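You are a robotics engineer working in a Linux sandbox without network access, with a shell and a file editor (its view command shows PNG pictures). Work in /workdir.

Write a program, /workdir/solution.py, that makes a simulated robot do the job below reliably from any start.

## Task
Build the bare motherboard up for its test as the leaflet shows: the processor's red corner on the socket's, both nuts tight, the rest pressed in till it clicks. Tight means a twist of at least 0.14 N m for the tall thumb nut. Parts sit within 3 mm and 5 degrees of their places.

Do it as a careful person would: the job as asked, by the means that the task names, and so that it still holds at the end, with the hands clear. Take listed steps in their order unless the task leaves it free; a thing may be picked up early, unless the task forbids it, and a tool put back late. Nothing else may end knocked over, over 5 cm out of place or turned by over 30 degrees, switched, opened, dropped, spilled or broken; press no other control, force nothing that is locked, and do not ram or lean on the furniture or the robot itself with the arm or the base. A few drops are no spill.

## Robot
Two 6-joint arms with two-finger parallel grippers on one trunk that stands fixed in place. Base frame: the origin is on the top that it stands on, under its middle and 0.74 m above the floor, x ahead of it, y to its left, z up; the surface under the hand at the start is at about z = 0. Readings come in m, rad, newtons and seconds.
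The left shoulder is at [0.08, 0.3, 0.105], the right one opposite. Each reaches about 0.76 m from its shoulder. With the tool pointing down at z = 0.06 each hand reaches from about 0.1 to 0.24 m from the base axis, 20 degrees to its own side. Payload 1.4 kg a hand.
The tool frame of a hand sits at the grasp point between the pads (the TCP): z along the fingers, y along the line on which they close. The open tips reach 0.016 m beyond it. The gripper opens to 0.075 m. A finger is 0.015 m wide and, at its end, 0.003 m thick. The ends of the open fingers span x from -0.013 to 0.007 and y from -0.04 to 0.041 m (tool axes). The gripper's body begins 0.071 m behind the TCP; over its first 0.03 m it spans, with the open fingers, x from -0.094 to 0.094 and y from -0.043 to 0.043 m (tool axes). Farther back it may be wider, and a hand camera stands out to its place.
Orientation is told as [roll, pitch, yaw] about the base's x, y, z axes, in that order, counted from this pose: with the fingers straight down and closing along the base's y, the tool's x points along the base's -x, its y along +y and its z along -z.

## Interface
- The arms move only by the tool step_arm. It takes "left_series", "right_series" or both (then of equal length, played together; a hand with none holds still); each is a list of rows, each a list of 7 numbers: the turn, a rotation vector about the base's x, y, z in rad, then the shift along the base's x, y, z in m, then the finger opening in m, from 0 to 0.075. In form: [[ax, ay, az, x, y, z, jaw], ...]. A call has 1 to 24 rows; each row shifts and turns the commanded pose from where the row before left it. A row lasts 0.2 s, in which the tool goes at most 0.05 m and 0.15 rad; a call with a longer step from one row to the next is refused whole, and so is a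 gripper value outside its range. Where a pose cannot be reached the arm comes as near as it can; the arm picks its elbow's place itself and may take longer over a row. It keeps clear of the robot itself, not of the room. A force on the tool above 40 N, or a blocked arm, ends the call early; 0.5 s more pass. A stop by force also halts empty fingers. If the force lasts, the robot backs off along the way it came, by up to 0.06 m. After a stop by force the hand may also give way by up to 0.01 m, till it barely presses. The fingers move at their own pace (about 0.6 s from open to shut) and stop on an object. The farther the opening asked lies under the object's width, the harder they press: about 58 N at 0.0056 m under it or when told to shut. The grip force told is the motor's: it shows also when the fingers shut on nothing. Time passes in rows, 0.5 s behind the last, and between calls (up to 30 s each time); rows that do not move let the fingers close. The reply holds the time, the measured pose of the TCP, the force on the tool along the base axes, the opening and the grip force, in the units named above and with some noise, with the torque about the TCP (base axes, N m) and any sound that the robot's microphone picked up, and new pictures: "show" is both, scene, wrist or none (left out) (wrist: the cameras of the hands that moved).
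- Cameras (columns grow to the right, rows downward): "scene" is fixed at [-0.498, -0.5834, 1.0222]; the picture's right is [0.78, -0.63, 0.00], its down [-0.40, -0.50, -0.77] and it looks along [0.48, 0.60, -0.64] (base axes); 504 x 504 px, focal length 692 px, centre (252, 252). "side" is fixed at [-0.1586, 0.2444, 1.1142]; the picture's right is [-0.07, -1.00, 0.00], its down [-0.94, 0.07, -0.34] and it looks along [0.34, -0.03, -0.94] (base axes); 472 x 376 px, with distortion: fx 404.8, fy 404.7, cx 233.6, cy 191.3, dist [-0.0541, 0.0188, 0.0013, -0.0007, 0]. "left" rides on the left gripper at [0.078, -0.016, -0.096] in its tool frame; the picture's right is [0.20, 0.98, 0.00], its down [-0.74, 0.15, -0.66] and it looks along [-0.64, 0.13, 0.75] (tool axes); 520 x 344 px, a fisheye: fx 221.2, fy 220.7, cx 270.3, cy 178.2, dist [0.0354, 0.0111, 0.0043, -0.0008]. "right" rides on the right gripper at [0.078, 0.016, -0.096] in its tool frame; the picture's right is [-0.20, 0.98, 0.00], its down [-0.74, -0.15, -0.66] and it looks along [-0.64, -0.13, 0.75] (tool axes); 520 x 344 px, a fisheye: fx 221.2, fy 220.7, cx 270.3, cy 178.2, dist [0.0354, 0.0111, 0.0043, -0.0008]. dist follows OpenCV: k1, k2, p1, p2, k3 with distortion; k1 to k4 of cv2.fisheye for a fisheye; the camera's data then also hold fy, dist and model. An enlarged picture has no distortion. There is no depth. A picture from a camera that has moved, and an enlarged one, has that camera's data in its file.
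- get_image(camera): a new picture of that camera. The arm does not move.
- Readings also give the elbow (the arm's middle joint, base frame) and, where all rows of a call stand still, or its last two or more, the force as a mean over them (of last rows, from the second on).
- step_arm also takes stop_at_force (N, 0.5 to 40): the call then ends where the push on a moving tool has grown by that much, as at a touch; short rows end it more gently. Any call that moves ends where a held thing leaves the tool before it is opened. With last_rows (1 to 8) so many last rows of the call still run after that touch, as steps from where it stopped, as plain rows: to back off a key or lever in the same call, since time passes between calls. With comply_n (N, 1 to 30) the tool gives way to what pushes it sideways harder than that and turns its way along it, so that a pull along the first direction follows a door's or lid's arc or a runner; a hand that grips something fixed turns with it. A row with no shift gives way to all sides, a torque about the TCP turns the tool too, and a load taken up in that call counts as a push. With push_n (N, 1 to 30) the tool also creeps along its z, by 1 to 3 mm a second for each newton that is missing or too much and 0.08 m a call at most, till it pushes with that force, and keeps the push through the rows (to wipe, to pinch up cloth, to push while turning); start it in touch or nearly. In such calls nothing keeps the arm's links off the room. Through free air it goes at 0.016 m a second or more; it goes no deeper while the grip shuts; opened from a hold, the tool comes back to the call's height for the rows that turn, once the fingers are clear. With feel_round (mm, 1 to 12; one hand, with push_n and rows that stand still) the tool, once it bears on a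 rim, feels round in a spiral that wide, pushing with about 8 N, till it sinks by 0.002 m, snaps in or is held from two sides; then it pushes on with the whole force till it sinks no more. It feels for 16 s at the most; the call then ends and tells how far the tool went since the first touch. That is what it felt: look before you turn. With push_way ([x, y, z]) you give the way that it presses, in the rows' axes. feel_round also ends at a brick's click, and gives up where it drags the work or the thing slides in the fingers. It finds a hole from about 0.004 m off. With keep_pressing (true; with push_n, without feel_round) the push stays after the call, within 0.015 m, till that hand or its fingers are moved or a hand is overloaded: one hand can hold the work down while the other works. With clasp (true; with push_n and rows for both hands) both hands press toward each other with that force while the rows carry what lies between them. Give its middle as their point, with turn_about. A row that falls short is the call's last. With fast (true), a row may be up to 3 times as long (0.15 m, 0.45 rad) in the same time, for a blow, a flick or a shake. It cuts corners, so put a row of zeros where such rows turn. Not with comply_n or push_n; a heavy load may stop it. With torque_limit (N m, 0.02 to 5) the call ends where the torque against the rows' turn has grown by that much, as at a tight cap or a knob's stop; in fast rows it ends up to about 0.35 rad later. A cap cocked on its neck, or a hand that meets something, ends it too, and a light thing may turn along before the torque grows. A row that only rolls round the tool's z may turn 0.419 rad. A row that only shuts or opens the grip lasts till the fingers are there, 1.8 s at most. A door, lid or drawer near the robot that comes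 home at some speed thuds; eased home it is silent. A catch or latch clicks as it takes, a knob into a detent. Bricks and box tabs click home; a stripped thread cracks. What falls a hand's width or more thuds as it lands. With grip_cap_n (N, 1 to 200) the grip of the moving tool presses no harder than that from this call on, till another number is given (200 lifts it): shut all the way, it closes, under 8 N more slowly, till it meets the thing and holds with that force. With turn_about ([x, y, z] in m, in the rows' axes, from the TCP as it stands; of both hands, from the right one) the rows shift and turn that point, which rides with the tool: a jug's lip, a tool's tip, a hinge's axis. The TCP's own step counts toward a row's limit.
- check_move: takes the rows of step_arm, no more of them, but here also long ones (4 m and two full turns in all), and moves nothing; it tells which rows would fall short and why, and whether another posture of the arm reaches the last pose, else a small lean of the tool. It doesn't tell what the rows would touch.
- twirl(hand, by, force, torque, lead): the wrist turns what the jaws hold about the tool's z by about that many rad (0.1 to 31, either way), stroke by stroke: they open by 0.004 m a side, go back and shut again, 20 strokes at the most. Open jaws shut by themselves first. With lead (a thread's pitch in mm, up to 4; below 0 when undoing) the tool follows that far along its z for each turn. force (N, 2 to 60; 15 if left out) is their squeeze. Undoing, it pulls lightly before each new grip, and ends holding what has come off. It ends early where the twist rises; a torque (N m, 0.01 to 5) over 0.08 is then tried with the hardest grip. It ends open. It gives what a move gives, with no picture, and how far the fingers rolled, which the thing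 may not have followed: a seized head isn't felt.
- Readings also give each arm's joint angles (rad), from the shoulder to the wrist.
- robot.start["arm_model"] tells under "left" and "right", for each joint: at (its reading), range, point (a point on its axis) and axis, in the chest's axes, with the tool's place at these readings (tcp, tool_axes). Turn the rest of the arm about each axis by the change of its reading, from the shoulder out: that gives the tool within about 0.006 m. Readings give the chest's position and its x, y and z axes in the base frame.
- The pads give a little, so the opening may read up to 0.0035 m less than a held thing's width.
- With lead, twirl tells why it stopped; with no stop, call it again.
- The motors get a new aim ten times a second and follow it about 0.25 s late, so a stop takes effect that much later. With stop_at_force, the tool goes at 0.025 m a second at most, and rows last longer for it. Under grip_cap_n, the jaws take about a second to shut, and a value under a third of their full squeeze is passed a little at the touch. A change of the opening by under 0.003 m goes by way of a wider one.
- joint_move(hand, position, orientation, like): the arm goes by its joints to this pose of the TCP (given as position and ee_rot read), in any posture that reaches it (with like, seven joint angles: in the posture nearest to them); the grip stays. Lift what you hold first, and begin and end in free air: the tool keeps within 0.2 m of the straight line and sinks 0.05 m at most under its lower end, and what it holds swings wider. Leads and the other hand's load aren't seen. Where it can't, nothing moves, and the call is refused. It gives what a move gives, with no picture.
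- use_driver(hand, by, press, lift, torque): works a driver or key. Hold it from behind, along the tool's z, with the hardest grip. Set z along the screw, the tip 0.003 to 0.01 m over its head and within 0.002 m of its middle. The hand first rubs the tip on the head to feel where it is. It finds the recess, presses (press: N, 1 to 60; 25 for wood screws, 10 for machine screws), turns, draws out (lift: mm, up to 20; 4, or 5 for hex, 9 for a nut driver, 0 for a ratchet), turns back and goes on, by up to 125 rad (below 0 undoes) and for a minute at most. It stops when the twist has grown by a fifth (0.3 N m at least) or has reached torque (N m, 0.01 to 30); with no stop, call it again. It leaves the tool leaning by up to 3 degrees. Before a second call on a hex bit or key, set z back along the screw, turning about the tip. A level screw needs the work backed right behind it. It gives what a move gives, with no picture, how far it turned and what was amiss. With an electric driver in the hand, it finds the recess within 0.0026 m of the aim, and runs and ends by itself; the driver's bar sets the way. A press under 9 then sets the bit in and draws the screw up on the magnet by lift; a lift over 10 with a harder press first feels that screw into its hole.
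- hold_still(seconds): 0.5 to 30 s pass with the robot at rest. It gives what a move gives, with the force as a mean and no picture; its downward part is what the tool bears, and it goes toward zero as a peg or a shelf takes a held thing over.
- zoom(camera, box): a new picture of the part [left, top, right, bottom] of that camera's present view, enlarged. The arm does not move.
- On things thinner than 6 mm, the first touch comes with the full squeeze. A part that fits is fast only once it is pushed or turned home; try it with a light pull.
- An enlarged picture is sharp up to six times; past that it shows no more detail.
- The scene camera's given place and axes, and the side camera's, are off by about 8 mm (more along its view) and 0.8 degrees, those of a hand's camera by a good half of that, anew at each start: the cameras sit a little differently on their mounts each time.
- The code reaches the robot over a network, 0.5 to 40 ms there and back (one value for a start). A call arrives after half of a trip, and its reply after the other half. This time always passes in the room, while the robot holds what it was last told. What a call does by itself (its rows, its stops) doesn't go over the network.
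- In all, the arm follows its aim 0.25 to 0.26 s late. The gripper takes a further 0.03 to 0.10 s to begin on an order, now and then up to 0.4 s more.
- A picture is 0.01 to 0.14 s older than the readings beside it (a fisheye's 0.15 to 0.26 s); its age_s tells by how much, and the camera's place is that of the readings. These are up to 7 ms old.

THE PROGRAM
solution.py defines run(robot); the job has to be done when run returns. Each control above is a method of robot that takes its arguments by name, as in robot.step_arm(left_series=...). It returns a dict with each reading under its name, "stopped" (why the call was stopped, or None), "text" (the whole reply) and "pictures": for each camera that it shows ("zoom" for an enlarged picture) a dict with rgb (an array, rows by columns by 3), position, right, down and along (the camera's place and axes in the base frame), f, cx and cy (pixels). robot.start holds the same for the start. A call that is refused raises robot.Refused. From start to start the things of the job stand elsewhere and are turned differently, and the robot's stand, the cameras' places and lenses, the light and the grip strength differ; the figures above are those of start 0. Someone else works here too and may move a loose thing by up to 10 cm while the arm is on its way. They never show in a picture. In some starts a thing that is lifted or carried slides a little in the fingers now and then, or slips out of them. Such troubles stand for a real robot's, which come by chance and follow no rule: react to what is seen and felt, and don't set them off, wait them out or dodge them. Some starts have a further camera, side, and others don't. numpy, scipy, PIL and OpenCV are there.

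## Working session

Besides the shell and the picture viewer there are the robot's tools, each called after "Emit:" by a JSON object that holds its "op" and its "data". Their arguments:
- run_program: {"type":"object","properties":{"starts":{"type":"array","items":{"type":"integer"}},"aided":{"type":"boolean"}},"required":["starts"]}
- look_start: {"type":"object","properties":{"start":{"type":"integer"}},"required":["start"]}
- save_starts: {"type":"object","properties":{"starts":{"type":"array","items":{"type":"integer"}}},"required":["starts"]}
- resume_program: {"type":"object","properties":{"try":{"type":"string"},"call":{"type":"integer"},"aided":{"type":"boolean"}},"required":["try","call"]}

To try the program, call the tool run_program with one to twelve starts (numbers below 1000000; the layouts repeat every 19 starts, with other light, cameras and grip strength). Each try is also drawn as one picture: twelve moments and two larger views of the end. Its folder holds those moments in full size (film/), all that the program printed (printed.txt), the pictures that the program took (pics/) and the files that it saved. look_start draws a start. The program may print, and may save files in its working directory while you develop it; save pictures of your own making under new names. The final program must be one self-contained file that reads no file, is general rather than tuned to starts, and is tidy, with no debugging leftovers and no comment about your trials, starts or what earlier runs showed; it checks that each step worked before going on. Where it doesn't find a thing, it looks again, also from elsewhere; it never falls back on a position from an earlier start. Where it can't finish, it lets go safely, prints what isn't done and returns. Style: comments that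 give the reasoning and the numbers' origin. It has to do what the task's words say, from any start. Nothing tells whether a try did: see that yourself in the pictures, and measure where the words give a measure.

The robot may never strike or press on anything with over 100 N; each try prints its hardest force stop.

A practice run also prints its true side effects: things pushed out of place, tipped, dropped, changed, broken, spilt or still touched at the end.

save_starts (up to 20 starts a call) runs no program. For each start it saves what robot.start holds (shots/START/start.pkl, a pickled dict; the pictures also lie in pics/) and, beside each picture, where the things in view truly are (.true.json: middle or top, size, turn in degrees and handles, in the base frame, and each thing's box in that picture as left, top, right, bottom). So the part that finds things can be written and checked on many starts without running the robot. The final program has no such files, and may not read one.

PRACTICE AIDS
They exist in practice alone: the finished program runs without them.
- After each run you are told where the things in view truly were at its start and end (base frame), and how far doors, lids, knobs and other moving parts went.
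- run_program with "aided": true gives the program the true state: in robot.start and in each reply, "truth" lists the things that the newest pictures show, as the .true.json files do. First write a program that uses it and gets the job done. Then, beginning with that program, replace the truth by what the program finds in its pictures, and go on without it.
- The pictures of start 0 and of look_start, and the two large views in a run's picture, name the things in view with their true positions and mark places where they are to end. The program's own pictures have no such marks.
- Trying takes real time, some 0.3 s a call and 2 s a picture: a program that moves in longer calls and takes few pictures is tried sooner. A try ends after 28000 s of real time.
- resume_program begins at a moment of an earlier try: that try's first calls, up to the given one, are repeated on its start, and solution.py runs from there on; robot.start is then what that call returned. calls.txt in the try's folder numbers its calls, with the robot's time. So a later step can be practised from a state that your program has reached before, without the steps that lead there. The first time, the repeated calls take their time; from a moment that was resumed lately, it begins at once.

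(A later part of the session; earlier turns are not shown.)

```bash
cd /workdir; cat src/d_station.py src/e_hand.py src/f_parts.py
```

```text
from c_shapes import *


# ---------------------------------------------------------------------------------------------
# The test station, measured from close pictures. Its frame is the program's world frame: the
# origin is on the table under the board's middle, x points to the ports, z up.
# ---------------------------------------------------------------------------------------------

MAT_TOP, PCB_TOP = 12.0, 31.0


def board_solids():
    def on_pcb(x, y, length, width, height, colour, **more):
        return block(x, y, length, width, PCB_TOP, PCB_TOP + height, colour, **more)

    solids = block(0, 0, 202, 240, MAT_TOP, PCB_TOP - 6, 'black', fillet=2.5)
    solids += block(0, 0, 191.6, 229.6, PCB_TOP - 1, PCB_TOP, 'blue', fillet=0.4)
    solids += rim(6, -40, 44.3, 44.3, 3, PCB_TOP, PCB_TOP + 6.1, 'white')
    solids += on_pcb(6, -40, 38.3, 38.3, 3.9, 'white')
    solids += block(6, -40, 34, 34, PCB_TOP + 3.9, PCB_TOP + 4, 'gold')
    for x, y, length, width in ((55, -40, 18.5, 60.5), (-68, 86, 36.5, 36.5)):
        solids += rim(x, y, length, width, 2, PCB_TOP, PCB_TOP + 4.3, 'black')
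        solids += on_pcb(x, y, length - 4, width - 4, 1.3, 'black', share=0)
    solids += on_pcb(-52, -40, 6, 138.5, 8, 'black') + on_pcb(-75, -40, 6, 138.5, 8, 'black')
    solids += on_pcb(12, 62, 90, 7.9, 11, 'white') + on_pcb(46, 100, 27, 7.8, 10.9, 'black')
    solids += on_pcb(-18, 101, 9.8, 12.8, 8, 'red') + on_pcb(-22, 36, 9.2, 16.8, 8, 'blue')
    solids += on_pcb(-78, 50, 6.8, 14.8, 7.8, 'black') + on_pcb(-34, 84, 14.2, 14.2, 1.3, 'black')
    solids += on_pcb(10, -107.5, 52, 9, 11, 'white')
    solids += rod(28, 36, 20, PCB_TOP, PCB_TOP + 4, 'metal')
    for y, width, height, colour in ((14, 16, 15, 'metal'), (-14, 30, 12, 'blue'),
                                     (-46, 16, 16, 'metal'), (-68, 18, 16, 'metal'),
                                     (-92, 12, 15, 'white')):
        solids += on_pcb(87, y, 17, width, height, colour)
    capacitors = ([(39, -8 - 9 * k) for k in range(8)] + [(20 + 12 * k, 80) for k in range(4)]
                  + [(50, 30), (60, 30), (52, -92), (62, -92)])
    for x, y in capacitors:
        solids += rod(x, y, 6, PCB_TOP, PCB_TOP + 6, 'metal')
    for x, y in itertools.product((-88, 88), (-106, 106)):
        solids += rod(x, y, 6, PCB_TOP, PCB_TOP + 1.5, 'metal')
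    for y in (4, -84):
        solids += rod(6, y, 4, PCB_TOP, PCB_TOP + 24.5, 'metal')
    return solids


def holder_solids():
    """The slots, posts, nest and pins on the mat, in which the parts may be laid out."""
    solids = []
    for x, y, length, width, top in (
            (55.5, 290.3, 90, 7.8, 20.3), (7, 290.3, 6, 8, 42.2), (111.5, 290.3, 6, 8, 42.2),
            (85.4, 232.3, 27, 7.8, 20.3), (60.6, 232.3, 6, 8, 42.2), (108.6, 232.3, 6, 8, 42.2),
            (-4.6, 172.3, 10, 13.2, 20.3), (55.5, 172.3, 7.7, 15.2, 20.3),
            (115.3, 172.3, 9.5, 17.1, 20.3), (97, -245, 6, 139, 21.4), (139, -245, 6, 139, 21.4),
            (-115, -178, 41.4, 41.4, 24)):
        solids += block(x, y, length, width, MAT_TOP, top, 'metal')
    solids += rim(-115, -178, 41.4, 41.4, 1.3, 24, 26.8, 'metal')
    for x, y in ((-27, -165), (33, -165), (-47, -224), (-47, -312), (30, -224), (30, -312)):
        solids += rod(x, y, 4, MAT_TOP, 25, 'metal')
    return solids


BOARD = Shape(board_solids())
HOLDERS = Shape(holder_solids(), 2)
# The mat bears pale lettering, the table a rectangle of yellow tape.
MAT = Shape(box(-155, 165, -340, 340, 0, MAT_TOP - 1, 'other')
            + box(-155, 165, -340, 340, MAT_TOP - 1, MAT_TOP, 'mat')
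            + box(-151, -135, -98, 98, MAT_TOP, MAT_TOP + 0.1, 'metal', share=0), 5)
TABLE = Shape(box(-360, 380, -630, 520, -50, 0, 'table') + rim(-85, 283, 524, 455, 12, 0, 0.1, 'gold'), 100)
# What bounds the work place: the leaflet behind the mat, a wall to its left, laundry to its right.
SURROUNDINGS = Shape(
    [Solid([(x, y, z) for x, z in ((184, 0), (378, 0), (281, 268)) for y in (-222, 204)], 'other'),
     Solid([(x, y, z) for z, half, near in ((0, 140, -365), (100, 110, -400), (145, 60, -440))
            for x in (-half, half) for y in (near, -1000 - near)], 'other')]
    + box(-600, 600, 490, 590, 0, 900, 'other'), 100)
# Till a place has been seen, a part may stand there up to the graphics card's height.
UNSEEN = Shape(box(-330, 300, -480, 485, 0, 80, 'table'), 100)
STATION = [(shape, np.eye(4)) for shape in (BOARD, HOLDERS, MAT, TABLE, SURROUNDINGS)]
from d_station import *
from functools import cached_property, lru_cache


# ---------------------------------------------------------------------------------------------
# The robot's own bulk, from the task's figures and from pictures of one hand taken by the other.
# A moving arm is a set of balls; what it must keep clear of are solids.
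# ---------------------------------------------------------------------------------------------

WIDEST = 75 * MM
TIP = 16 * MM
# Cuts through a shut finger: z, back x, front x, inner y, outer y (tool axes, mm).
FINGER = np.array([(16, -6.3, 6.5, -0.16, 2.84), (-12.2, -30, 7.6, 0.58, 7.14),
                   (-43.3, -51, 8.8, 2.6, 19.1)])
PALM = Shape(box(-94, 9, -50, 50, -85, -44, 'other'), 50)
WRIST = Shape(rod(-44, 0, 62, -200, -85, 'other') + box(-20, 80, -18, 18, -120, -100, 'other')
              + box(74, 102, -28, 28, -120, -90, 'other'), 50)
LINK = Shape(rod(0, 0, 96, -45, 290, 'other'), 50)
MOTOR = Shape(rod(0, 0, 80, -38, 100, 'other'), 50)
FOOT = Shape(rod(0, 0, 84, -103, -45, 'other') + rod(0, 0, 124, -45, 40, 'other')
             + block(0, 0, 80, 208, -105, -102, 'other'), 50)
MAST = Shape(rod(0, 0, 100, 0, 40, 'other') + rod(0, 0, 84, 40, 85, 'other')
             + [Solid([(x + a, b, z) for x, z in ((0, 85), (-110, 400)) for a in (-25, 25) for b in (-25, 25)],
                      'other')], 50)


@lru_cache(None)
def finger_shape(opening_mm):
    solids = [Solid([(x, way * (opening_mm / 2 + y), z) for z, back, front, inner, outer in cuts
                     for x in (back, front) for y in (inner, outer)], 'black', fillet=0.7)
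              for way in (1, -1) for cuts in (FINGER[:2], FINGER[1:])]
    return Shape(solids, 0.5)


def hand_bodies(tool, opening):
    return [(finger_shape(round(2 * opening / MM) / 2), tool), (PALM, tool), (WRIST, tool)]


def hand_ball_table():
    """Rows of x, y, z, radius, and the share of the opening by which the ball moves along y."""
    balls, z = [], 14.6
    while z > -50:
        front, inner, outer = (np.interp(-z, -FINGER[:, 0], FINGER[:, k]) for k in (2, 3, 4))
        back = np.interp(-z, (-16, 3, 19, 31, 39, 44), (-6, -20, -33, -47, -66, -94))
        radius = (outer - inner) / 2
        for x in np.linspace(back + radius, front - radius, 5):
            balls += [(x, way * (inner + radius), z, radius, way / 2) for way in (1, -1)]
        z -= 1.7 * radius
    balls += [(x, y, -72, 16, 0) for x in (-79, -56, -32, -8) for y in (-28, 0, 28)]
    balls += [(x, 0, -110, 14, 0) for x in (5, 30, 55)] + [(88, y, -105, 17, 0) for y in (-14, 14)]
    balls += [(-44, 0, z, 32, 0) for z in (-105, -135, -165)]
    return np.array(balls) * [MM, MM, MM, MM, 1]


def along_arm(*places):
    """Points along the arm, as mixes of the six points of its skeleton."""
    return np.maximum(1 - np.abs(np.subtract.outer(places, range(6))), 0)


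HAND_BALLS = hand_ball_table()
HAND_RADII = HAND_BALLS[:, 3]
OUTER_BALLS = [0, 1, -5, -4]  # the fingertips and the camera, which may meet their own arm
LINK_BALLS = along_arm(0.55, 0.8, 1, 2, 2.25, 2.5, 2.75, 3, 4, 4.5)
LINK_RADIUS = 42 * MM
# The robot keeps clear of itself by coarser shapes. These balls foretell most of what it refuses.
GUARD_HAND = np.array([(x, y, -58, 26) for x in (-71, -8) for y in (-39, 39)]
                      + [(75, 0, -105, 25), (-44, 0, -140, 34), (0, 0, -5, 20)]) * MM
GUARD_MAST = np.array([(0, 0, 15, 45), (0, 0, 60, 38)]
                      + [(-9 - 10 * k, 0, 100 + 30 * k, 27) for k in range(8)]) * MM
GUARD_LINKS = along_arm(0, 0.2, 0.4, 0.6, 0.8, 1, 2, 2.25, 2.5)


def guard_gap(linkage, q):
    """How far the hand is from where the robot would stop it: at its own arm, its foot or the mast."""
    tool, joints = linkage.skeleton(q)
    hand = apply(tool, GUARD_HAND[:, :3])[..., None, :]
    stand = np.r_[GUARD_MAST, [[*(linkage.foot - 0.05 * Z), 0.05]]]
    gaps = np.concatenate([norm(hand - (GUARD_LINKS @ joints)[..., None, :, :]) - LINK_RADIUS,
                           norm(hand - stand[:, :3]) - stand[:, 3]], -1)
    return (gaps.min(-1) - GUARD_HAND[:, 3]).min(-1)


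def hand_centres(tool, opening):
    spread_out = np.asarray(opening)[..., None, None] * HAND_BALLS[:, 4:] * Y
    return apply(tool, HAND_BALLS[:, :3] + spread_out)
from e_hand import *


# ---------------------------------------------------------------------------------------------
# The parts, measured from close pictures. A part's origin is the middle of what goes into its
# socket, at the bottom; its axes are the world's once it sits as the leaflet shows.
# ---------------------------------------------------------------------------------------------

def pinch(axis, low, high, depths, cost=0.0, spins=1):
    """Grips on two opposite faces of a box (mm): from all round the closing axis, at its middle
    and near its ends, with the fingertips each of these depths in. A round part has several spins.

    Each grip is a tool pose in the part's axes, a width and a cost, which grows as the pads cover
    less of the faces."""
    middle, half = (np.add(high, low) / 2) * MM, (np.subtract(high, low) / 2) * MM
    length = np.eye(3)[np.argmax(half * (1 - axis))]
    ends = (0, 1, -1) if half @ length > 20 * MM else (0,)
    pad = np.array(list(itertools.product(np.arange(-6, 7), [0], np.arange(0.25, 16, 0.5)))) * MM
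    for angle, end, depth in itertools.product(np.arange(24) * 15 * DEG, ends, depths):
        way = rot(axis * angle) @ length
        aim = end * length * (half @ length - 9 * MM)
        entry = np.min((half + aim * np.sign(way)) / np.maximum(np.abs(way), 1e-9))
        place = aim + way * (depth * MM - entry - TIP)
        for y in (axis, -axis):
            tool = pose(place, np.c_[np.cross(y, way), y, way])
            area = 0.5 * (np.abs(apply(tool, pad)) < half).all(1).sum()
            if area > 8 and end * (way @ length) < 0.8:
                for spin in np.arange(spins) * np.pi / spins:
                    yield (turned(Z * spin) @ shifted(tool, middle), 2 * half @ axis,
                           cost + 4 / np.sqrt(area))


class Kind:
    """A sort of part. `turns` is how many turns about z leave it looking the same, `entry` how far
    above its seat (mm) it first meets its socket or studs, `drop` how far above it may be let go,
    `stands` whether it stands firmly on the table and `clicks` whether it latches in its seat.
    `holders` are its places on the mat."""

    def __init__(self, name, solids, pinches, seats, entry, turns=2, drop=0, stands=False, clicks=True,
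                 holders=()):
        self.name, self.shape, self.pinches = name, Shape(solids, 0.6), pinches
        self.seats, self.entry, self.drop = pose(np.array(seats) * MM), entry * MM, drop * MM
        self.stands, self.clicks = stands, clicks
        self.turns = turned(np.outer(np.arange(turns) * 2 * np.pi / turns, Z))
        self.holders = np.array(holders) * MM

    @cached_property
    def grips(self):
        """Tool poses, widths and costs of the grips in which only the pads touch the part."""
        tools, widths, costs = map(np.array, zip(*itertools.chain(*self.pinches)))
        part = [(self.shape, np.eye(4))]
        # Opened by 2 mm a side, all of the hand should be that far from the part.
        gap = clearance(hand_centres(tools, widths + 4 * MM), HAND_RADII, part, 2 * MM) / MM
        lever = norm(np.cross(apply(tools, 0.7 * TIP * Z) - self.shape.middle, tools[:, :3, 1]))
        costs = costs + lever / 0.1 + 0.5 * (2 - gap)
        return tools[gap > 0.5], widths[gap > 0.5], costs[gap > 0.5]


def heat_sink(length, width, height, fins, colour):
    solids = block(0, 0, length, width, 0, 4, colour)
    for k, y in enumerate(np.linspace(0.55 - width / 2, width / 2 - 0.55, fins)):
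        solids += block(0, y, length, 1.1, 4, height, colour, share=0.15 if 0 < k < fins - 1 else 1)
    return solids


def socket_frame():
    solids = rim(0, 0, 45.3, 45.3, 6.55, 6.5, 9, 'red')
    for way in (1, -1):
        solids += box(-26, 26, 22.65 * way, 52 * way, 0, 9, 'red')
        solids += box(22.65 * way, 26 * way, -22.65, 22.65, 0, 9, 'red')
        solids += rod(0, 44 * way, 4.8, -0.05, 9.05, 'black')
    return solids


def card(tongue, left, right, top, colour):
    return (block(0, 0, tongue, 3, 0, 8, 'gold') + box(left, right, -0.8, 0.8, 8, top, colour)
            + box(right, right + 1, -8, 8, 8, top + 4, 'metal'))


def both_ways(half_x, half_y, z0, z1, depths, costs=(0, 0)):
    return [pinch(axis, (-half_x, -half_y, z0), (half_x, half_y, z1), depths, cost)
            for axis, cost in zip((X, Y), costs)]


LONG_SINK = Kind('long heat sink', heat_sink(14, 56, 22, 19, 'purple'),
                 both_ways(7, 28, 0, 22, (7, 13), (0, 0.5))
                 + [pinch(Z, (-7, -28, 0), (7, 28, 22), (10,), 0.3)],
                 [(55, -40, 32.4)], entry=3, stands=True)
SQUARE_SINK = Kind('square heat sink', heat_sink(32, 32, 17, 11, 'gold'),
                   both_ways(16, 16, 0, 17, (6, 11)) + [pinch(Z, (-16, -16, 0), (16, 16, 17), (6, 11))],
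                   [(-68, 86, 32.4)], entry=3, stands=True)
PROCESSOR = Kind('processor',
                 block(0, 0, 38, 38, 0, 2.3, 'green') + block(0, 0, 29.7, 29.7, 2.3, 6, 'metal')
                 + prism([(-14.6, 14.6), (-14.6, 5.6), (-5.6, 14.6)], 6, 6.1, 'red'),
                 both_ways(14.85, 14.85, 2.3, 6, (3.1,)) + both_ways(14.85, 14.85, 2.3, 6, (1.5,), (4, 4))
                 + both_ways(19, 19, 0, 2.3, (1.8, 4), (1, 1)),
                 [(6, -40, 35)], entry=2.1, turns=1, stands=True, clicks=False,
                 holders=[(-115, -178, 24)])
FRAME = Kind('socket frame', socket_frame(),
             [pinch(X, (-26, -52, 0), (26, 52, 9), (4.5, 7.5))]
             + [pinch(Z, (-19, y, 0), (19, y + 28, 9), (10,)) for y in (-52, 24)],
             [(6, -40, 31.2)], entry=24.3, drop=5, stands=True, clicks=False, holders=[(-47, -268, 18.5)])
COOLER = Kind('cooler',
              block(0, 0, 30, 30, 0, 3, 'metal') + block(0, 0, 16, 104, 3, 6.1, 'metal')
              + block(0, 0, 50.3, 50, 6.1, 27.9, 'metal') + rim(0, 0, 53.4, 53.4, 1.4, 23.9, 32, 'black')
              + rod(0, 44, 5, 2.95, 6.15, 'black') + rod(0, -44, 5, 2.95, 6.15, 'black'),
              both_ways(26.7, 26.7, 23.9, 32, (9,)),
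              [(6, -40, 40.6)], entry=12, stands=True, clicks=False, holders=[(30, -268, 12)])
NUT = Kind('thumb nut',
           rod(0, 0, 9.3, 0, 26.1, 'gold') + rod(0, 0, 18.1, 26.1, 37, 'gold')
           + rod(0, 0, 4.6, -0.05, 37.05, 'black'),
           [pinch(X, (-9, -2, 26.1), (9, 2, 37), (9,), spins=6),
            pinch(X, (-4.6, -2, 0), (4.6, 2, 20), (6, 10), 0.2, spins=6)],
           [(6, 4, 50.5), (6, -84, 50.5)],  # where its thread begins to bear
           entry=5, turns=12, clicks=False)
FAN = Kind('fan',
           prism([(a * x, b * y) for a in (1, -1) for b in (1, -1)
                  for x, y in ((25, 22), (24.6, 23.5), (23.5, 24.6), (22, 25))], 0, 15, 'black')
           + rod(0, 0, 47.2, 14, 15.05, 'black') + rod(0, 0, 14.8, 14, 15.1, 'white', share=0),
           both_ways(25, 25, 0, 15, (5.5, 9)), [(6, -40, 68.5)], entry=4, turns=4, stands=True)
MEMORY = Kind('memory stick',
              block(0, 0, 1.6, 133, 0, 8.5, 'green') + block(0, 0, 5.2, 133, 8.5, 34, 'metal')
              + box(-2.65, 2.65, -60.3, -8.4, 14.5, 27.3, 'red')
              + box(-2.5, 2.5, -66, -47.3, 33, 34.05, 'red'),
              [pinch(X, (-2.6, -50, 8.5), (2.6, 50, 34), (9, 15)),
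               pinch(Z, (-2.6, -50, 0), (2.6, 50, 34), (4.6,), 1)],
              [(-52, -40, 32.8), (-75, -40, 32.8)], entry=6.2, turns=1,
              holders=[(97, -245, 14), (139, -245, 14)])
BOOT_STICK = Kind('boot stick',
                  block(0, 0, 4.6, 12, 0, 11.5, 'metal') + block(0, 0, 7.9, 17, 11.5, 44, 'gold', fillet=1.5),
                  both_ways(4, 8.5, 26, 44, (6.5, 12), (0, 0.1)) + both_ways(4, 8.5, 11.5, 24, (6.5,)),
                  [(-22, 36, 32)], entry=7, holders=[(115.3, 172.3, 13)])
BUTTON = Kind('start button',
              block(0, 0, 5, 8, 0, 11.6, 'black') + block(0, 0, 15, 15, 11.6, 23.6, 'white', fillet=1)
              + rod(0, 0, 10, 23.6, 26, 'red'),
              both_ways(7.5, 7.5, 11.6, 23.6, (6, 10)) + both_ways(2.5, 4, 0, 9, (7,), (0.3, 0.5)),
              [(-18, 101, 32)], entry=7)
BUZZER = Kind('buzzer',
              block(0, 0, 2.7, 10, 0, 13.9, 'black') + rod(0, 0, 13, 13.9, 24, 'black')
              + rod(0, 0, 2.5, 23, 24.05, 'metal'),
              [pinch(X, (-6.5, -2, 13.9), (6.5, 2, 24), (6, 9), spins=6),
               pinch(X, (-1.35, -5, 0), (1.35, 5, 10), (6, 9), 0.2),
               pinch(Y, (-1.35, -5, 0), (1.35, 5, 10), (5, 9), 0.4)],
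              [(-78, 50, 32)], entry=7)
GRAPHICS_CARD = Kind('graphics card',
                     card(84, -52.2, 80.2, 63.7, 'red') + box(-42, 50, 0.8, 11.5, 13.9, 59.4, 'black')
                     + box(62, 80.2, 0.8, 6, 23.5, 51.7, 'blue')
                     + sum((block(x, -1.3, 12.3, 1, 35.4, 47.8, 'black') for x in (-38, -18, 26, 46)), []),
                     [pinch(Y, (-42, -0.8, 13.9), (50, 11.5, 59.4), (9,)),
                      pinch(Z, (-42, 0.8, 13.9), (50, 11.5, 59.4), (8.5,)),
                      pinch(Z, (-42, -1.5, 0), (42, 1.5, 63.7), (5, 9), 0.2)],
                     [(12, 62, 34)], entry=8, turns=1)
NETWORK_CARD = Kind('network card',
                    card(21, -30, 46, 52, 'green') + box(-16, 0, 0.8, 2.5, 23.8, 38, 'black')
                    + box(6, 18, 0.8, 4.1, 21.8, 36, 'black') + box(28, 46, 0.8, 7.1, 19.8, 36, 'metal'),
                    [pinch(Y, (-30, -0.8, 38), (42, 0.8, 52), (8, 11.5)),
                     pinch(Y, (-30, -0.8, 8), (-12, 0.8, 36), (10,)),
                     pinch(Z, (-30, -1.5, 8), (-13, 1.5, 52), (3, 6), 0.2),
                     pinch(Z, (-10, -1.5, 0), (10, 1.5, 52), (4, 7), 0.2),
                     pinch(Z, (14, -1.5, 8), (42, 1.5, 52), (4, 6.5), 0.2)],
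                    [(46, 100, 34)], entry=8, turns=1)

# The leaflet's steps 2 to 10, in their order.
KINDS = [LONG_SINK, SQUARE_SINK, PROCESSOR, FRAME, COOLER, NUT, FAN, MEMORY, BOOT_STICK, BUTTON,
         BUZZER, GRAPHICS_CARD, NETWORK_CARD]
```

```bash
cd /workdir; cat src/g_calibration.py src/h_edges.py src/j_arm.py
```

```text
from f_parts import *


# ---------------------------------------------------------------------------------------------
# Where a hand truly is
# ---------------------------------------------------------------------------------------------

class Calibration:
    """Turns an arm's read posture into the true pose of its tool in the world.

    The unknowns are the arm's mount, the hand's mount and, for each joint, an offset, a scale, the
    sag under the arm's weight and the play. They are fitted to every pose that a picture of the
    board has given so far."""

    # What to expect of each unknown, and give or take how much (rad, m, rad per N m): the task's
    # figures for the mounts and offsets, the rest from comparing readings with pictures.
    EXPECTED = np.r_[0, -0.018, np.zeros(22), [0, 0.0012, 0.0008, 0.007, 0.007, 0.007], [0.002] * 6]
    SPREAD = np.r_[[0.005, 0.006, 0.04], [0.03, 0.03, 0.003], [0.005] * 3, [0.001] * 3,
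                   [0.01, 0.01, 0.01, 0.035, 0.035, 0.05], [0.002] * 6,
                   [1e-4, 0.0007, 0.0012, 0.003, 0.004, 0.004], [0.0005] + [0.001] * 5]
    # Rough masses (kg) of upper arm, forearm, the two wrist links and the hand.
    MASSES = (1.2, 1.0, 0.47, 0.4, 0.6)

    def __init__(self, linkage, eye):
        self.linkage, self.eye = linkage, eye
        self.told_base = np.eye(4)
        self.values = self.EXPECTED
        self.covariance = np.diag(self.SPREAD ** 2)
        self.sights = []

    def base(self, values=None):
        values = self.values if values is None else values
        foot = pose(self.linkage.foot)
        return self.told_base @ nudged(foot, values[..., :6]) @ inv(foot)

    def hand(self, values=None):
        return nudged(np.eye(4), (self.values if values is None else values)[..., 6:12])

    def joint_errors(self, q, came=0.0, values=None):
        """True less read angles. `came` is the way the yaw joint, which bears no weight, last went."""
        values = self.values if values is None else values
        tool, points, axes = self.linkage.chain(q)
        centres = [(points[..., k, :] + points[..., k + 1, :]) / 2 for k in (1, 2, 3, 4)]
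        centres.append(apply(tool, np.array([-0.035, 0, -0.09])))
        load = np.zeros_like(q)
        for k, (mass, centre) in enumerate(zip(self.MASSES, centres)):
            moment = np.cross(centre[..., None, :] - points, -9.81 * mass * Z)
            load[..., :k + 2] += dot(moment, axes)[..., :k + 2]
        play = np.tanh(load / 0.1)
        play[..., 0] = -came
        terms = np.stack([np.ones_like(q), q, load, play], -2)
        return (terms * values[..., 12:].reshape(values.shape[:-1] + (4, 6))).sum(-2)

    def tool(self, q, came=0.0, values=None):
        true = q + self.joint_errors(q, came, values)
        return self.base(values) @ self.linkage.tool(true) @ self.hand(values)

    def camera(self, q, came=0.0, values=None):
        return self.tool(q, came, values) @ self.eye

    def posture(self, tool):
        """The read posture that truly puts the tool at this pose, and its room."""
        true, exists = self.linkage.solve(inv(self.base()) @ tool @ inv(self.hand()))
        q = true - self.joint_errors(true)
        return q, np.where(exists, np.minimum(self.linkage.room(true), self.linkage.room(q)), -1.0)

    def varied(self):
        """The values, then the values with each one changed a little."""
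        return self.values + 1e-6 * np.eye(len(self.values) + 1, len(self.values), -1)

    def camera_covariance(self, q, came):
        cameras = self.camera(q, came, self.varied())
        slopes = step_between(cameras[0], cameras[1:]) / 1e-6
        return slopes.T @ self.covariance @ slopes

    def learn(self):
        """Least squares over all sights; one that disagrees with the rest loses its weight."""
        q, came, cameras, whiten = map(np.array, zip(*self.sights))
        for _ in range(3):
            misses = step_between(cameras, self.camera(q, came, self.varied()[:, None]))
            misses = np.einsum('nij,vnj->vni', whiten, misses)
            slopes = (misses[1:] - misses[0]) / 1e-6
            pull = (self.values - self.EXPECTED) / self.SPREAD ** 2
            weights = np.ones(misses.shape[1])
            for _ in range(4):
                weighted = (slopes * weights[:, None]).reshape(len(pull), -1)
                normal = weighted @ slopes.reshape(len(pull), -1).T + np.diag(self.SPREAD ** -2.0)
                self.covariance = np.linalg.inv(normal)
                change = -self.covariance @ (weighted @ misses[0].ravel() + pull)
                left = misses[0] + np.einsum('v,vni->ni', change, slopes)
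                weights = 1 / (1 + dot(left, left) / 20)
            self.values = self.values + change
            if np.abs(change).max() < 0.002:
                break
from g_calibration import *


# ---------------------------------------------------------------------------------------------
# Measuring: a shape's edges are fitted to the edges in a picture.
# ---------------------------------------------------------------------------------------------

def camera_pose(picture):
    axes = np.array([picture['right'], picture['down'], picture['along']]).T
    return pose(picture['position'], Rotation.from_matrix(axes).as_matrix())


class View:
    """An enlarged picture with its camera's pose in the world and that pose's covariance.

    `blockers` lists the (shape, pose) of known things that may stand in front of what is sought."""

    def __init__(self, picture, camera, doubt, blockers=()):
        self.rgb, self.f = picture['rgb'], picture['f']
        self.centre = np.array([picture['cx'], picture['cy']]) - 0.5
        self.size = np.array(self.rgb.shape[1::-1])
        self.camera, self.doubt, self.blockers = camera, doubt, list(blockers)
        self.smooth = cv2.GaussianBlur(self.rgb.astype(np.float32), (0, 0), 0.8)
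        # Most of a picture is plain, so its median slope is the slope of its grain.
        self.grain = float(np.median(norm(self.smooth[2::7, ::7] - self.smooth[:-2:7, ::7]))) / 2

    @property
    def eye(self):
        return self.camera[:3, 3]

    def pixels(self, points):
        local = (points - self.eye) @ self.camera[:3, :3]
        return self.centre + self.f * local[..., :2] / np.maximum(local[..., 2:], 1e-3)

    def holds(self, pixels, border=3):
        return ((pixels > border) & (pixels < self.size - 1 - border)).all(-1)

    def blocked(self, points):
        """Which points known things hide. What a point merely rests on does not count."""
        return hidden(points + 4 * MM * unit(self.eye - points), self.eye, self.blockers, 0.5 * MM)

    def edges_of(self, shape, frame, most):
        """Visible edge points: their numbers, pixels, normals in the picture, and how many pixels
        a step of the pose moves each along its normal."""
        eye = apply(inv(frame), self.eye)
        index, points, _ = shape.facing_edges(eye)
        points = apply(frame, points)
        pixels = self.pixels(points)
        keep = np.flatnonzero(self.holds(pixels))[:3 * most]
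        keep = keep[~hidden(shape.edge_points[index[keep]], eye, [(shape, np.eye(4))])]
        keep = keep[~self.blocked(points[keep])][:most]
        index, points, pixels = index[keep], points[keep], pixels[keep]
        across = np.cross(points - self.eye, shape.edge_ways[index] @ frame[:3, :3].T)
        normals = across @ self.camera[:3, :2]
        depth = (points - self.eye) @ self.camera[:3, 2]
        across *= (self.f / depth / norm(normals))[:, None]
        return index, pixels, unit(normals), np.c_[np.cross(points - frame[:3, 3], across), across]

    def steps_near(self, pixels, normals, reach):
        """The clearest steps of colour along each normal: their offsets and clearness (0 to 1)."""
        offsets = np.arange(-reach - 2, reach + 3)
        line = pixels[:, None] + normals[:, None] * offsets[:, None]
        along = normals[:, None, ::-1] * [1, -1]
        left, middle, right = (cv2.remap(self.smooth, (line + k * along).astype(np.float32), None,
                                         cv2.INTER_LINEAR, borderMode=cv2.BORDER_REPLICATE)
                               for k in (-2, 0, 2))
        profile = (left + middle + right) / 3
        # A slope along the edge belongs to some other edge that crosses it.
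        slope = norm(profile[:, 2:] - profile[:, :-2]) / 2 - norm(left - right)[:, 1:-1] / 6
        before, here, after = slope[:, :-2], slope[:, 1:-1], slope[:, 2:]
        faint = 1.5 * self.grain + 0.015 * (norm(profile[:, 2:-2]) + 20)
        clear = np.where((here > before) & (here >= after), np.maximum(here, 0) / faint, 0) ** 2
        exact = offsets[2:-2] + 0.5 * (before - after) / np.minimum(before + after - 2 * here, -1e-6)
        best = np.argsort(-clear, 1)[:, :3 + reach // 8]
        clear = np.take_along_axis(clear, best, 1)
        return np.where(clear > 0, np.take_along_axis(exact, best, 1), 0), clear / (clear + 1)


def nearest_steps(offsets, clear, expected, width):
    """For each edge point, the offset of the picture's step near the expected one, and its weight."""
    weights = clear * np.exp(-0.5 * ((offsets - expected[..., None]) / width) ** 2)
    total = weights.sum(-1)
    return (weights * offsets).sum(-1) / (total + 1e-9), total / (total + 0.15)


def fit_edges(view, shape, guess, doubt, tries=40, most=400):
    """The shape's pose as this view has it, its covariance, and the share of edges that were found.

    The search begins as wide as the doubt, from many random poses, and narrows down."""
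    prior, frame = np.linalg.inv(doubt), guess
    starts = np.random.default_rng(0).multivariate_normal(np.zeros(6), doubt, tries + 1)
    starts[0] = 0
    reaches = None
    while reaches != []:
        _, pixels, normals, slopes = view.edges_of(shape, frame, most)
        if len(pixels) < 20:
            return guess, doubt, 0.0
        if reaches is None:
            widest = np.clip(3 * np.sqrt(dot(slopes @ doubt, slopes).mean()), 5, 64)
            reaches = [int(widest / 2.5 ** k) for k in range(4) if widest / 2.5 ** k >= 5] + [4, 3]
        reach = reaches.pop(0)
        offsets, clear = view.steps_near(pixels, normals, reach)
        pull = prior @ step_between(guess, frame)
        products = (slopes[:, :, None] * slopes[:, None]).reshape(len(slopes), -1)
        # Points of one edge share their errors: all together count as some 40 free ones.
        share = min(1.0, 40 / len(slopes))
        steps = starts
        for width in np.geomspace(max(reach / (4 if len(starts) > 1 else 2.5), 1), max(reach / 12, 0.9), 7):
            found, weights = nearest_steps(offsets, clear, steps @ slopes.T, width)
            scaled = weights * share / (0.6 * width) ** 2
            normal = (scaled @ products).reshape(-1, 6, 6) + prior
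            steps = np.linalg.solve(normal, ((scaled * found) @ slopes - pull)[..., None])[..., 0]
        best = np.argmax(weights.mean(1) - 0.002 * dot(steps @ prior, steps))
        frame, starts = nudged(frame, steps[best]), starts[:1]
    return frame, np.linalg.inv(normal[best]), weights[best].mean() / 0.87


def measure(views, shape, guess, doubt, tries=40):
    """A pose from several views, each trusted only as far as its camera's pose is known."""
    frame, qualities = guess, []
    for view in views:
        loose = doubt + carried(view.doubt, frame[:3, 3] - view.eye)
        seen, left, quality = fit_edges(view, shape, frame, loose, tries)
        qualities.append(quality)
        if quality > 0.25:
            gain = doubt @ np.linalg.inv(loose)
            frame = nudged(frame, gain @ step_between(frame, seen))
            doubt = doubt - gain @ (loose - left) @ gain.T
    return frame, (doubt + doubt.T) / 2, np.array(qualities)


def anchor(view, tries=40):
    """Corrects the view's camera by the board in it, if that shows well."""
    seen = fit_edges(view, BOARD, np.eye(4), carried(view.doubt, -view.eye), tries, 700)[0]
    # Fitted again under a wide doubt, the pose owes nothing to what was expected.
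    for _ in range(2):
        seen, left, quality = fit_edges(view, BOARD, seen, carried(spread(0.01, 3 * MM), -view.eye), 40, 700)
    if quality > 0.62:
        view.camera = inv(seen) @ view.camera
        view.doubt = carried(2 * left, view.eye)
    return quality > 0.62
from i_search import *


# ---------------------------------------------------------------------------------------------
# Moving an arm and looking with its camera
# ---------------------------------------------------------------------------------------------

class Trouble(Exception):
    """A step did not work. What was in hand is made safe, and the step is begun anew."""


class Arm:
    """An arm of the bench.

    `aim` and `read` are its commanded and read tool poses in the base frame, `tool` the true one
    in the world. `load` is the thing in its fingers and `hold` that thing's pose in the tool as
    last measured; `grasp` is that pose and `width` the opening as they were when the fingers shut."""

    # Drawn back and high, out of the way of the cameras and of the other arm.
    RESTING = np.array([0, -0.45, 1.5, 1.35, 0, 0])
    # About how far (m) a radian of each joint moves the farthest part of the hand.
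    LEVERS = np.array([0.45, 0.45, 0.35, 0.25, 0.2, 0.14])
    # The joints' stiffness (N m per rad), from the torques read while pressing.
    STIFFNESS = np.array([80, 80, 80, 10, 10, 10])
    # What the calibration leaves unexplained, at the tool.
    WOBBLE = spread(0.0015, 0.35 * MM)
    # The joints that move the hand across the arm's plane, and those that move it within.
    GROUPS = np.array([(1, 0, 0, 0, 1, 1), (0, 1, 1, 1, 0, 0)])

    def __init__(self, bench, side):
        start = bench.robot.start
        self.bench, self.side, self.lens = bench, side, start['pictures'][side]
        self.linkage = Linkage(start['arm_model'][side], np.array(start['chest position']))
        eye = inv(read_pose(start, side)) @ camera_pose(self.lens)
        self.calibration = Calibration(self.linkage, eye)
        self.first_q = self.linkage.solve(read_pose(start, side))[0]
        self.q, self.came = self.first_q, 0.0
        self.note(start)
        self.aim, self.jaw, self.adrift = self.read, self.opening, False
        self.load = self.hold = self.grasp = self.width = None

    def note(self, reply):
        self.read, self.opening = read_pose(reply, self.side), reply[self.side + '_opening']
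        self.twist = reply[self.side + '_torque'][2]
        q = self.linkage.solve(self.read)[0]
        self.came = np.clip(self.came + (q[0] - self.q[0]) / 0.003, -1, 1)
        self.q, self.tool = q, self.calibration.tool(q, self.came)

    def skeleton(self, q):
        """The linkage's skeleton as it truly is in the world."""
        tool, joints = self.linkage.skeleton(q + self.calibration.joint_errors(q))
        base = self.calibration.base()
        return base @ tool @ self.calibration.hand(), apply(base, joints)
< truncated lines 289-293 >
... joints[k])))
                 for k, shape in ((0, LINK), (2, LINK), (4, MOTOR))]
        return links + hand_bodies(tool, self.opening)

    def clearance(self, q, opening, bodies, most=10 * MM, loaded=False):
        """The least distance of the arm in these postures from the bodies and from itself."""
        tool, joints = self.skeleton(q)
        centres, radii, outer = hand_centres(tool, opening), HAND_RADII, np.mod(OUTER_BALLS, len(HAND_RADII))
        if loaded and self.load:
            points = self.load.shape.edge_points[:150]
            centres = np.concatenate([centres, apply(tool @ self.hold, points)], -2)
            radii, outer = np.r_[radii, np.zeros(len(points))], np.r_[outer, len(radii) + np.arange(30)]
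        links = LINK_BALLS @ joints
        own = norm(centres[..., outer, None, :] - links[..., None, :7, :]).min(-1) - radii[outer]
        others = clearance(np.concatenate([centres, links], -2), np.r_[radii, [LINK_RADIUS] * len(LINK_BALLS)],
                           bodies, most)
        return np.minimum(own.min(-1) - LINK_RADIUS, others)

    def rows(self, aims):
        """The rows that lead through these aims, with the fingers told to be at `jaw`."""
        aims = np.array([self.aim, *aims])
        return {self.side + '_series': [[*map(float, step), float(np.clip(self.jaw, 0, WIDEST))]
                                        for step in step_between(aims[:-1], aims[1:])]}

    def play(self, aims, **options):
        for first in range(0, len(aims), 24):
            some = aims[first:first + 24]
            stopped = self.bench.call('step_arm', **self.rows(some), **options)['stopped']
            self.aim = self.read if stopped else some[-1]
            if stopped:
                self.adrift = True
                raise Trouble(stopped)

    def renew_aim(self):
        """Rows only add to the commanded pose, and a stop leaves it in doubt. A joint move to where
        the hand already is states it outright."""
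        reply = self.bench.call('hold_still', seconds=0.5)
        self.aim = self.read
        try:
            self.bench.call('joint_move', hand=self.side, position=list(reply[self.side + '_position']),
                            orientation=list(reply[self.side + '_ee_rot']),
                            like=list(reply[self.side + '_joint angles']))
        except self.bench.robot.Refused:
            return
        self.adrift = False

    def aims_through(self, postures):
        """Aims along straight joint moves, in steps a tenth short of the limits of a row."""
        aims = []
        for start, end in zip([self.linkage.solve(self.aim)[0], *postures], postures):
            for count in itertools.count(1):
                tools = self.linkage.tool(np.linspace(start, end, count + 1))
                shift, turn = gap_between(tools[:-1], tools[1:])
                if shift.max() < 0.045 and turn.max() < 0.135:
                    break
            # A short last row lets the lagging arm catch up before it turns a corner.
            aims += [*tools[1:-1], self.linkage.tool(end + (start - end) * 0.2 / count), tools[-1]]
        return np.array(aims)

    def allows(self, postures):
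        """Whether the robot would let the arm go this way. It is asked only where that is in doubt."""
        aims = self.aims_through(postures)
        if guard_gap(self.linkage, self.linkage.solve(aims)[0]).min() > 40 * MM:
            return True
        try:
            reply = self.bench.robot.check_move(**self.rows(aims[::-1 - len(aims) // 24][::-1]))
        except self.bench.robot.Refused:
            return False
        return 'fall short' not in reply['text']

    def slide(self, aim, pace=15 * MM, rest=0):
        """Moves the aim along a straight line at this pace a row, and rests there for some rows."""
        step = step_between(self.aim, aim)
        count = int(max(norm(step[3:]) / pace, norm(step[:3]) / 0.1)) + 1
        self.play([*nudged(self.aim, np.outer(np.arange(count) + 1, step / count))] + [aim] * rest)

    def route(self, goal, margin, guard):
        """Postures that lead to the goal by this margin clear of everything and with this guard gap,
        or with less near tight ends.

        Two trees of straight moves grow from the ends, toward random postures, till they meet."""
        bodies, ends = self.bench.bodies(self) + self.bench.unseen, np.array([self.q, goal])
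        opening = self.opening if self.load else max(self.opening, self.jaw)

        def freedom(q):
            return np.c_[self.clearance(q, opening, bodies, margin, True) / margin, guard_gap(self.linkage, q) / guard]

        tight = freedom(ends) - 1 * MM / margin

        def advance(a, b):
            q = np.linspace(a, b, int(np.abs(a - b) @ self.LEVERS / margin) + 2)
            away = norm((q[:, None] - ends) * self.LEVERS)[..., None]
            wanted = np.minimum((tight + 0.1 * away / margin).min(1), 1)
            for first in range(0, len(q), 12):
                free = (freedom(q[first:first + 12]) >= wanted[first:first + 12]).all(1)
                if not free.all():
                    return q[max(first + np.argmin(free) - 2, 0)]
            return b

        if advance(self.q, goal) is goal:
            return [goal]
        random, trees = self.bench.random, [[[self.q]], [[goal]]]
        for tree in trees:
            lifted, room = self.calibration.posture(shifted(self.calibration.tool(tree[0][0]), 0.05 * Z))
            tree += [tree[0] + [advance(tree[0][0], lifted)]] if room > 0.02 else []
        for wild in np.linspace(0.2, 1.2, 100):
            via = self.q + random.uniform(-0.1, 1.1) * (goal - self.q)
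            via[1:5] += random.uniform(0.1, 2.5 * wild) * (self.RESTING - via)[1:5] / (1 + wild)
            via = np.clip(via + random.normal(size=6) * 0.3 * wild ** 2,
                          self.linkage.low + 0.1, self.linkage.high - 0.1)
            for tree in trees:
                nearest = min(tree, key=lambda path: norm((path[-1] - via) * self.LEVERS) * random.uniform(1, 2))
                tree.append(nearest + [advance(nearest[-1], via)])
            if all(tree[-1][-1] is via for tree in trees):
                path, short = trees[0][-1] + trees[1][-1][-2::-1], [0]
                while short[-1] < len(path) - 1:
                    short.append(next(k for k in range(len(path) - 1, 0, -1)
                                      if k == short[-1] + 1 or advance(path[short[-1]], path[k]) is path[k]))
                return [path[k] for k in short[1:]]
        return None

    def way_to(self, goal):
        """The widest route that the robot allows, or else one that it will follow as near as it can."""
        ways = []
        for margin, guard in ((15, 25), (15, 45), (7, 25), (7, 45), (4, 15)):
            way = self.route(goal, margin * MM, guard * MM)
            if way and self.allows(way):
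                return way
            ways += [way] if way else []
        self.bench.log('NO ALLOWED WAY', len(ways), self.q * 1e3, goal * 1e3)
        if not ways:
            raise Trouble('the %s arm finds no free way' % self.side)
        return ways[0]

    def travel(self, goal):
        """Goes to a posture by a free way. Friction leaves a joint up to 0.03 rad short."""
        for allowed in (0.03, 0.05, 0.05):
            if np.abs(goal - self.q).max() > allowed:
                self.play(self.aims_through(self.way_to(goal)))
                if self.adrift or np.abs(goal - self.q).max() > 0.05:
                    self.bench.log('AGAIN', (goal - self.q) * 1e3)
                    self.renew_aim()
        if np.abs(goal - self.q).max() > 0.1:
            raise Trouble('the %s arm did not get where it was sent' % self.side)

    def park(self):
        self.travel(self.RESTING)

    def posture(self, tool):
        q, room = self.calibration.posture(tool)
        if room < -0.05:
            raise Trouble('out of the %s arm\'s reach' % self.side)
        return q

    def glide(self, tool, pace=15 * MM):
        """A straight move to a near pose."""
        self.slide(self.linkage.tool(self.posture(tool)), pace)

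    def shift(self, by, pace=15 * MM):
        """Moves the aim as it stands, corrections and all, along a vector of the world."""
        here, there = self.linkage.tool(self.calibration.posture(shifted(self.tool, np.outer((0, 1), by)))[0])
        self.slide(nudged(self.aim, step_between(here, there)), pace)

    def settle(self, tool, sideways, upright, angle, point=TIP * Z):
        """Glides to a pose and corrects till a point of the tool is that near (mm). Tells if it is.

        The joints stick and slip by some thousandths of a radian, so each correction is a new
        throw: joints that are about right are left alone, and the demands ease a little each time."""
        def miss(at):
            off = (apply(at, point) - apply(tool, point)) / MM
            return np.max([norm(off[..., :2]) / sideways, np.abs(off[..., 2]) / upright,
                           gap_between(at, tool)[1] / angle], 0)

        self.glide(tool, 8 * MM)
        wanted = aimed = self.posture(tool)
        for tries in range(20):
            if miss(self.tool) < 1 + tries / 10:
                return True
            errors = (wanted - self.calibration.posture(self.tool)[0]) * self.GROUPS
            shares = miss(self.calibration.tool(wanted - errors))
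            aimed = aimed + errors[shares >= min(0.6, shares.max())].sum(0)
            if norm((aimed - wanted) * self.LEVERS) > 12 * MM:
                break
            self.slide(self.linkage.tool(aimed))
        self.bench.log('UNSETTLED', tries, step_between(tool, self.tool) / MM)
        self.glide(tool)
        return False

    def leaning(self, tool, point, force):
        """The aim with which a point of the tool, held at this pose, presses with this force alone.

        The wrist is far softer than the rest, so an aim that is merely too deep would tip the hand."""
        q = self.posture(tool)
        read, points, axes = self.linkage.chain(q)
        torques = force @ np.cross(axes, apply(read, point) - points).T
        return self.linkage.tool(q + torques / self.STIFFNESS)

    def set_jaw(self, jaw, **options):
        self.jaw = jaw
        self.play([self.aim] * 2, **options)

    def view(self, points, *sought):
        """An enlarged picture that takes in these points."""
        self.bench.wait()
        camera = self.tool @ self.calibration.eye
        local = apply(inv(camera), points)
        flat = np.clip(local[:, :2] / np.maximum(local[:, 2:], 0.01), -1.1, 1.1)
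        corners = np.array(list(itertools.product(*zip(flat.min(0), flat.max(0)))))
        angle = np.arctan(norm(corners))[:, None]
        bent = unit(corners) * angle * (1 + self.lens['dist'][0] * angle ** 2) * self.lens['f']
        # The enlarged picture spans the box's corners, so the innermost of them bound the box.
        left, top, right, bottom = bent[:2, 0].max(), bent[::2, 1].max(), bent[2:, 0].min(), bent[1::2, 1].min()
        picture = self.bench.zoom(self.side, np.array([left, top]), np.array([right, bottom]))
        doubt = (self.calibration.camera_covariance(self.q, self.came)
                 + carried(self.WOBBLE, camera[:3, 3] - self.tool[:3, 3]))
        blockers = self.bench.bodies(self, *sought) + self.bodies(self.q)[:1] + hand_bodies(self.tool, self.opening)[:2]
        if self.load and self.load not in sought:
            blockers.append((self.load.shape, self.load.pose))
        return View(picture, camera, doubt, blockers)

    def viewpoint(self, points, distance, earlier=(), sought=(), slope=55 * DEG):
        """The best posture from which to see these points, and its cost.

        Best is near to the present posture, about that far off, unlike the earlier eyes, and at
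        about that slope: from straight above, flat faces glare."""
        random, count, target = self.bench.random, 4000, points.mean(0)
        out = target - apply(self.bench.base, self.linkage.foot)
        angles = random.normal(size=(3, count, 1)) * [[[0.5]], [[0.4]], [[1.3]]]
        turns = (rot(Z * np.arctan2(out[1], out[0])) @ rot(Y * (angles[0] - 0.25)) @ rot(X * angles[1])
                 @ rot(Z * angles[2]) @ np.diag([-1.0, 1, -1]))
        # The camera sees past its own fingertips from 0.25 rad above its axis on.
        rays = unit(random.uniform((-0.3, -0.65, 1), (0.3, -0.4, 1), (count, 3)))
        far = np.exp(random.uniform(-0.4, 1.1, count) * random.random(count))
        ahead = apply(self.calibration.eye, rays * (distance * far)[:, None])
        tools = pose(target - np.einsum('nij,nj->ni', turns, ahead), turns)
        q, room = self.calibration.posture(tools)
        eyes = apply(tools, self.calibration.eye[:3, 3])
        ways = unit(eyes - target)
        costs = (1.5 * norm((q - self.q) * self.LEVERS) + 2 * np.abs(np.log(far))
                 + 4 * (np.arcsin(ways[:, 2]) - slope) ** 2)
        costs[(room < 0.1) | (guard_gap(self.linkage, q) < 35 * MM)] = np.inf
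        for eye in earlier:
            costs += 2 * np.exp(-(norm(ways - unit(eye - target)) / 0.5) ** 2)
        best = np.argsort(costs)[:min(np.isfinite(costs).sum(), 150)]
        bodies = self.bench.bodies(self) + self.bench.unseen
        gaps = self.clearance(q[best], max(self.opening, self.jaw), bodies, 20 * MM, True)
        best = best[gaps >= 20 * MM][:20]
        if not len(best):
            return None, np.inf
        blockers = self.bench.bodies(self, *sought)
        costs = costs[best] + [4 * hidden(points, eye, blockers).mean() for eye in eyes[best]]
        return q[best[np.argmin(costs)]], costs.min()

    def learn_from(self, view):
        """Improves the calibration by an anchored view. Gives the board's pose as the arm then has it."""
        doubt = view.doubt + carried(self.WOBBLE, view.eye - self.tool[:3, 3])
        self.calibration.sights.append((self.q, self.came, view.camera, whitener(doubt)))
        self.calibration.learn()
        self.tool = self.calibration.tool(self.q, self.came)
        return self.tool @ self.calibration.eye @ inv(view.camera)

    def find_fingers(self):
        """Sets the camera's place on the hand by a look at the fingers, wide and nearly shut."""
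        eye = self.calibration.eye
        views = []
        for jaw in (WIDEST, 20 * MM):
            self.set_jaw(jaw)
            shape = hand_bodies(self.tool, self.opening)[0][0]
            view = self.view(apply(self.tool, around(shape.corners[shape.corners[:, 2] > -0.02], 10 * MM)))
            view.camera, view.blockers = eye, [(PALM, np.eye(4))]
            views.append((view, shape))
        frame, doubt = np.eye(4), carried(spread(0.003, 5 * MM), -eye[:3, 3])
        for view, shape in views:
            frame, doubt, quality = fit_edges(view, shape, frame, 2 * doubt, 300)
        if quality > 0.4:
            self.calibration.eye = inv(frame) @ eye
        return quality > 0.4
```

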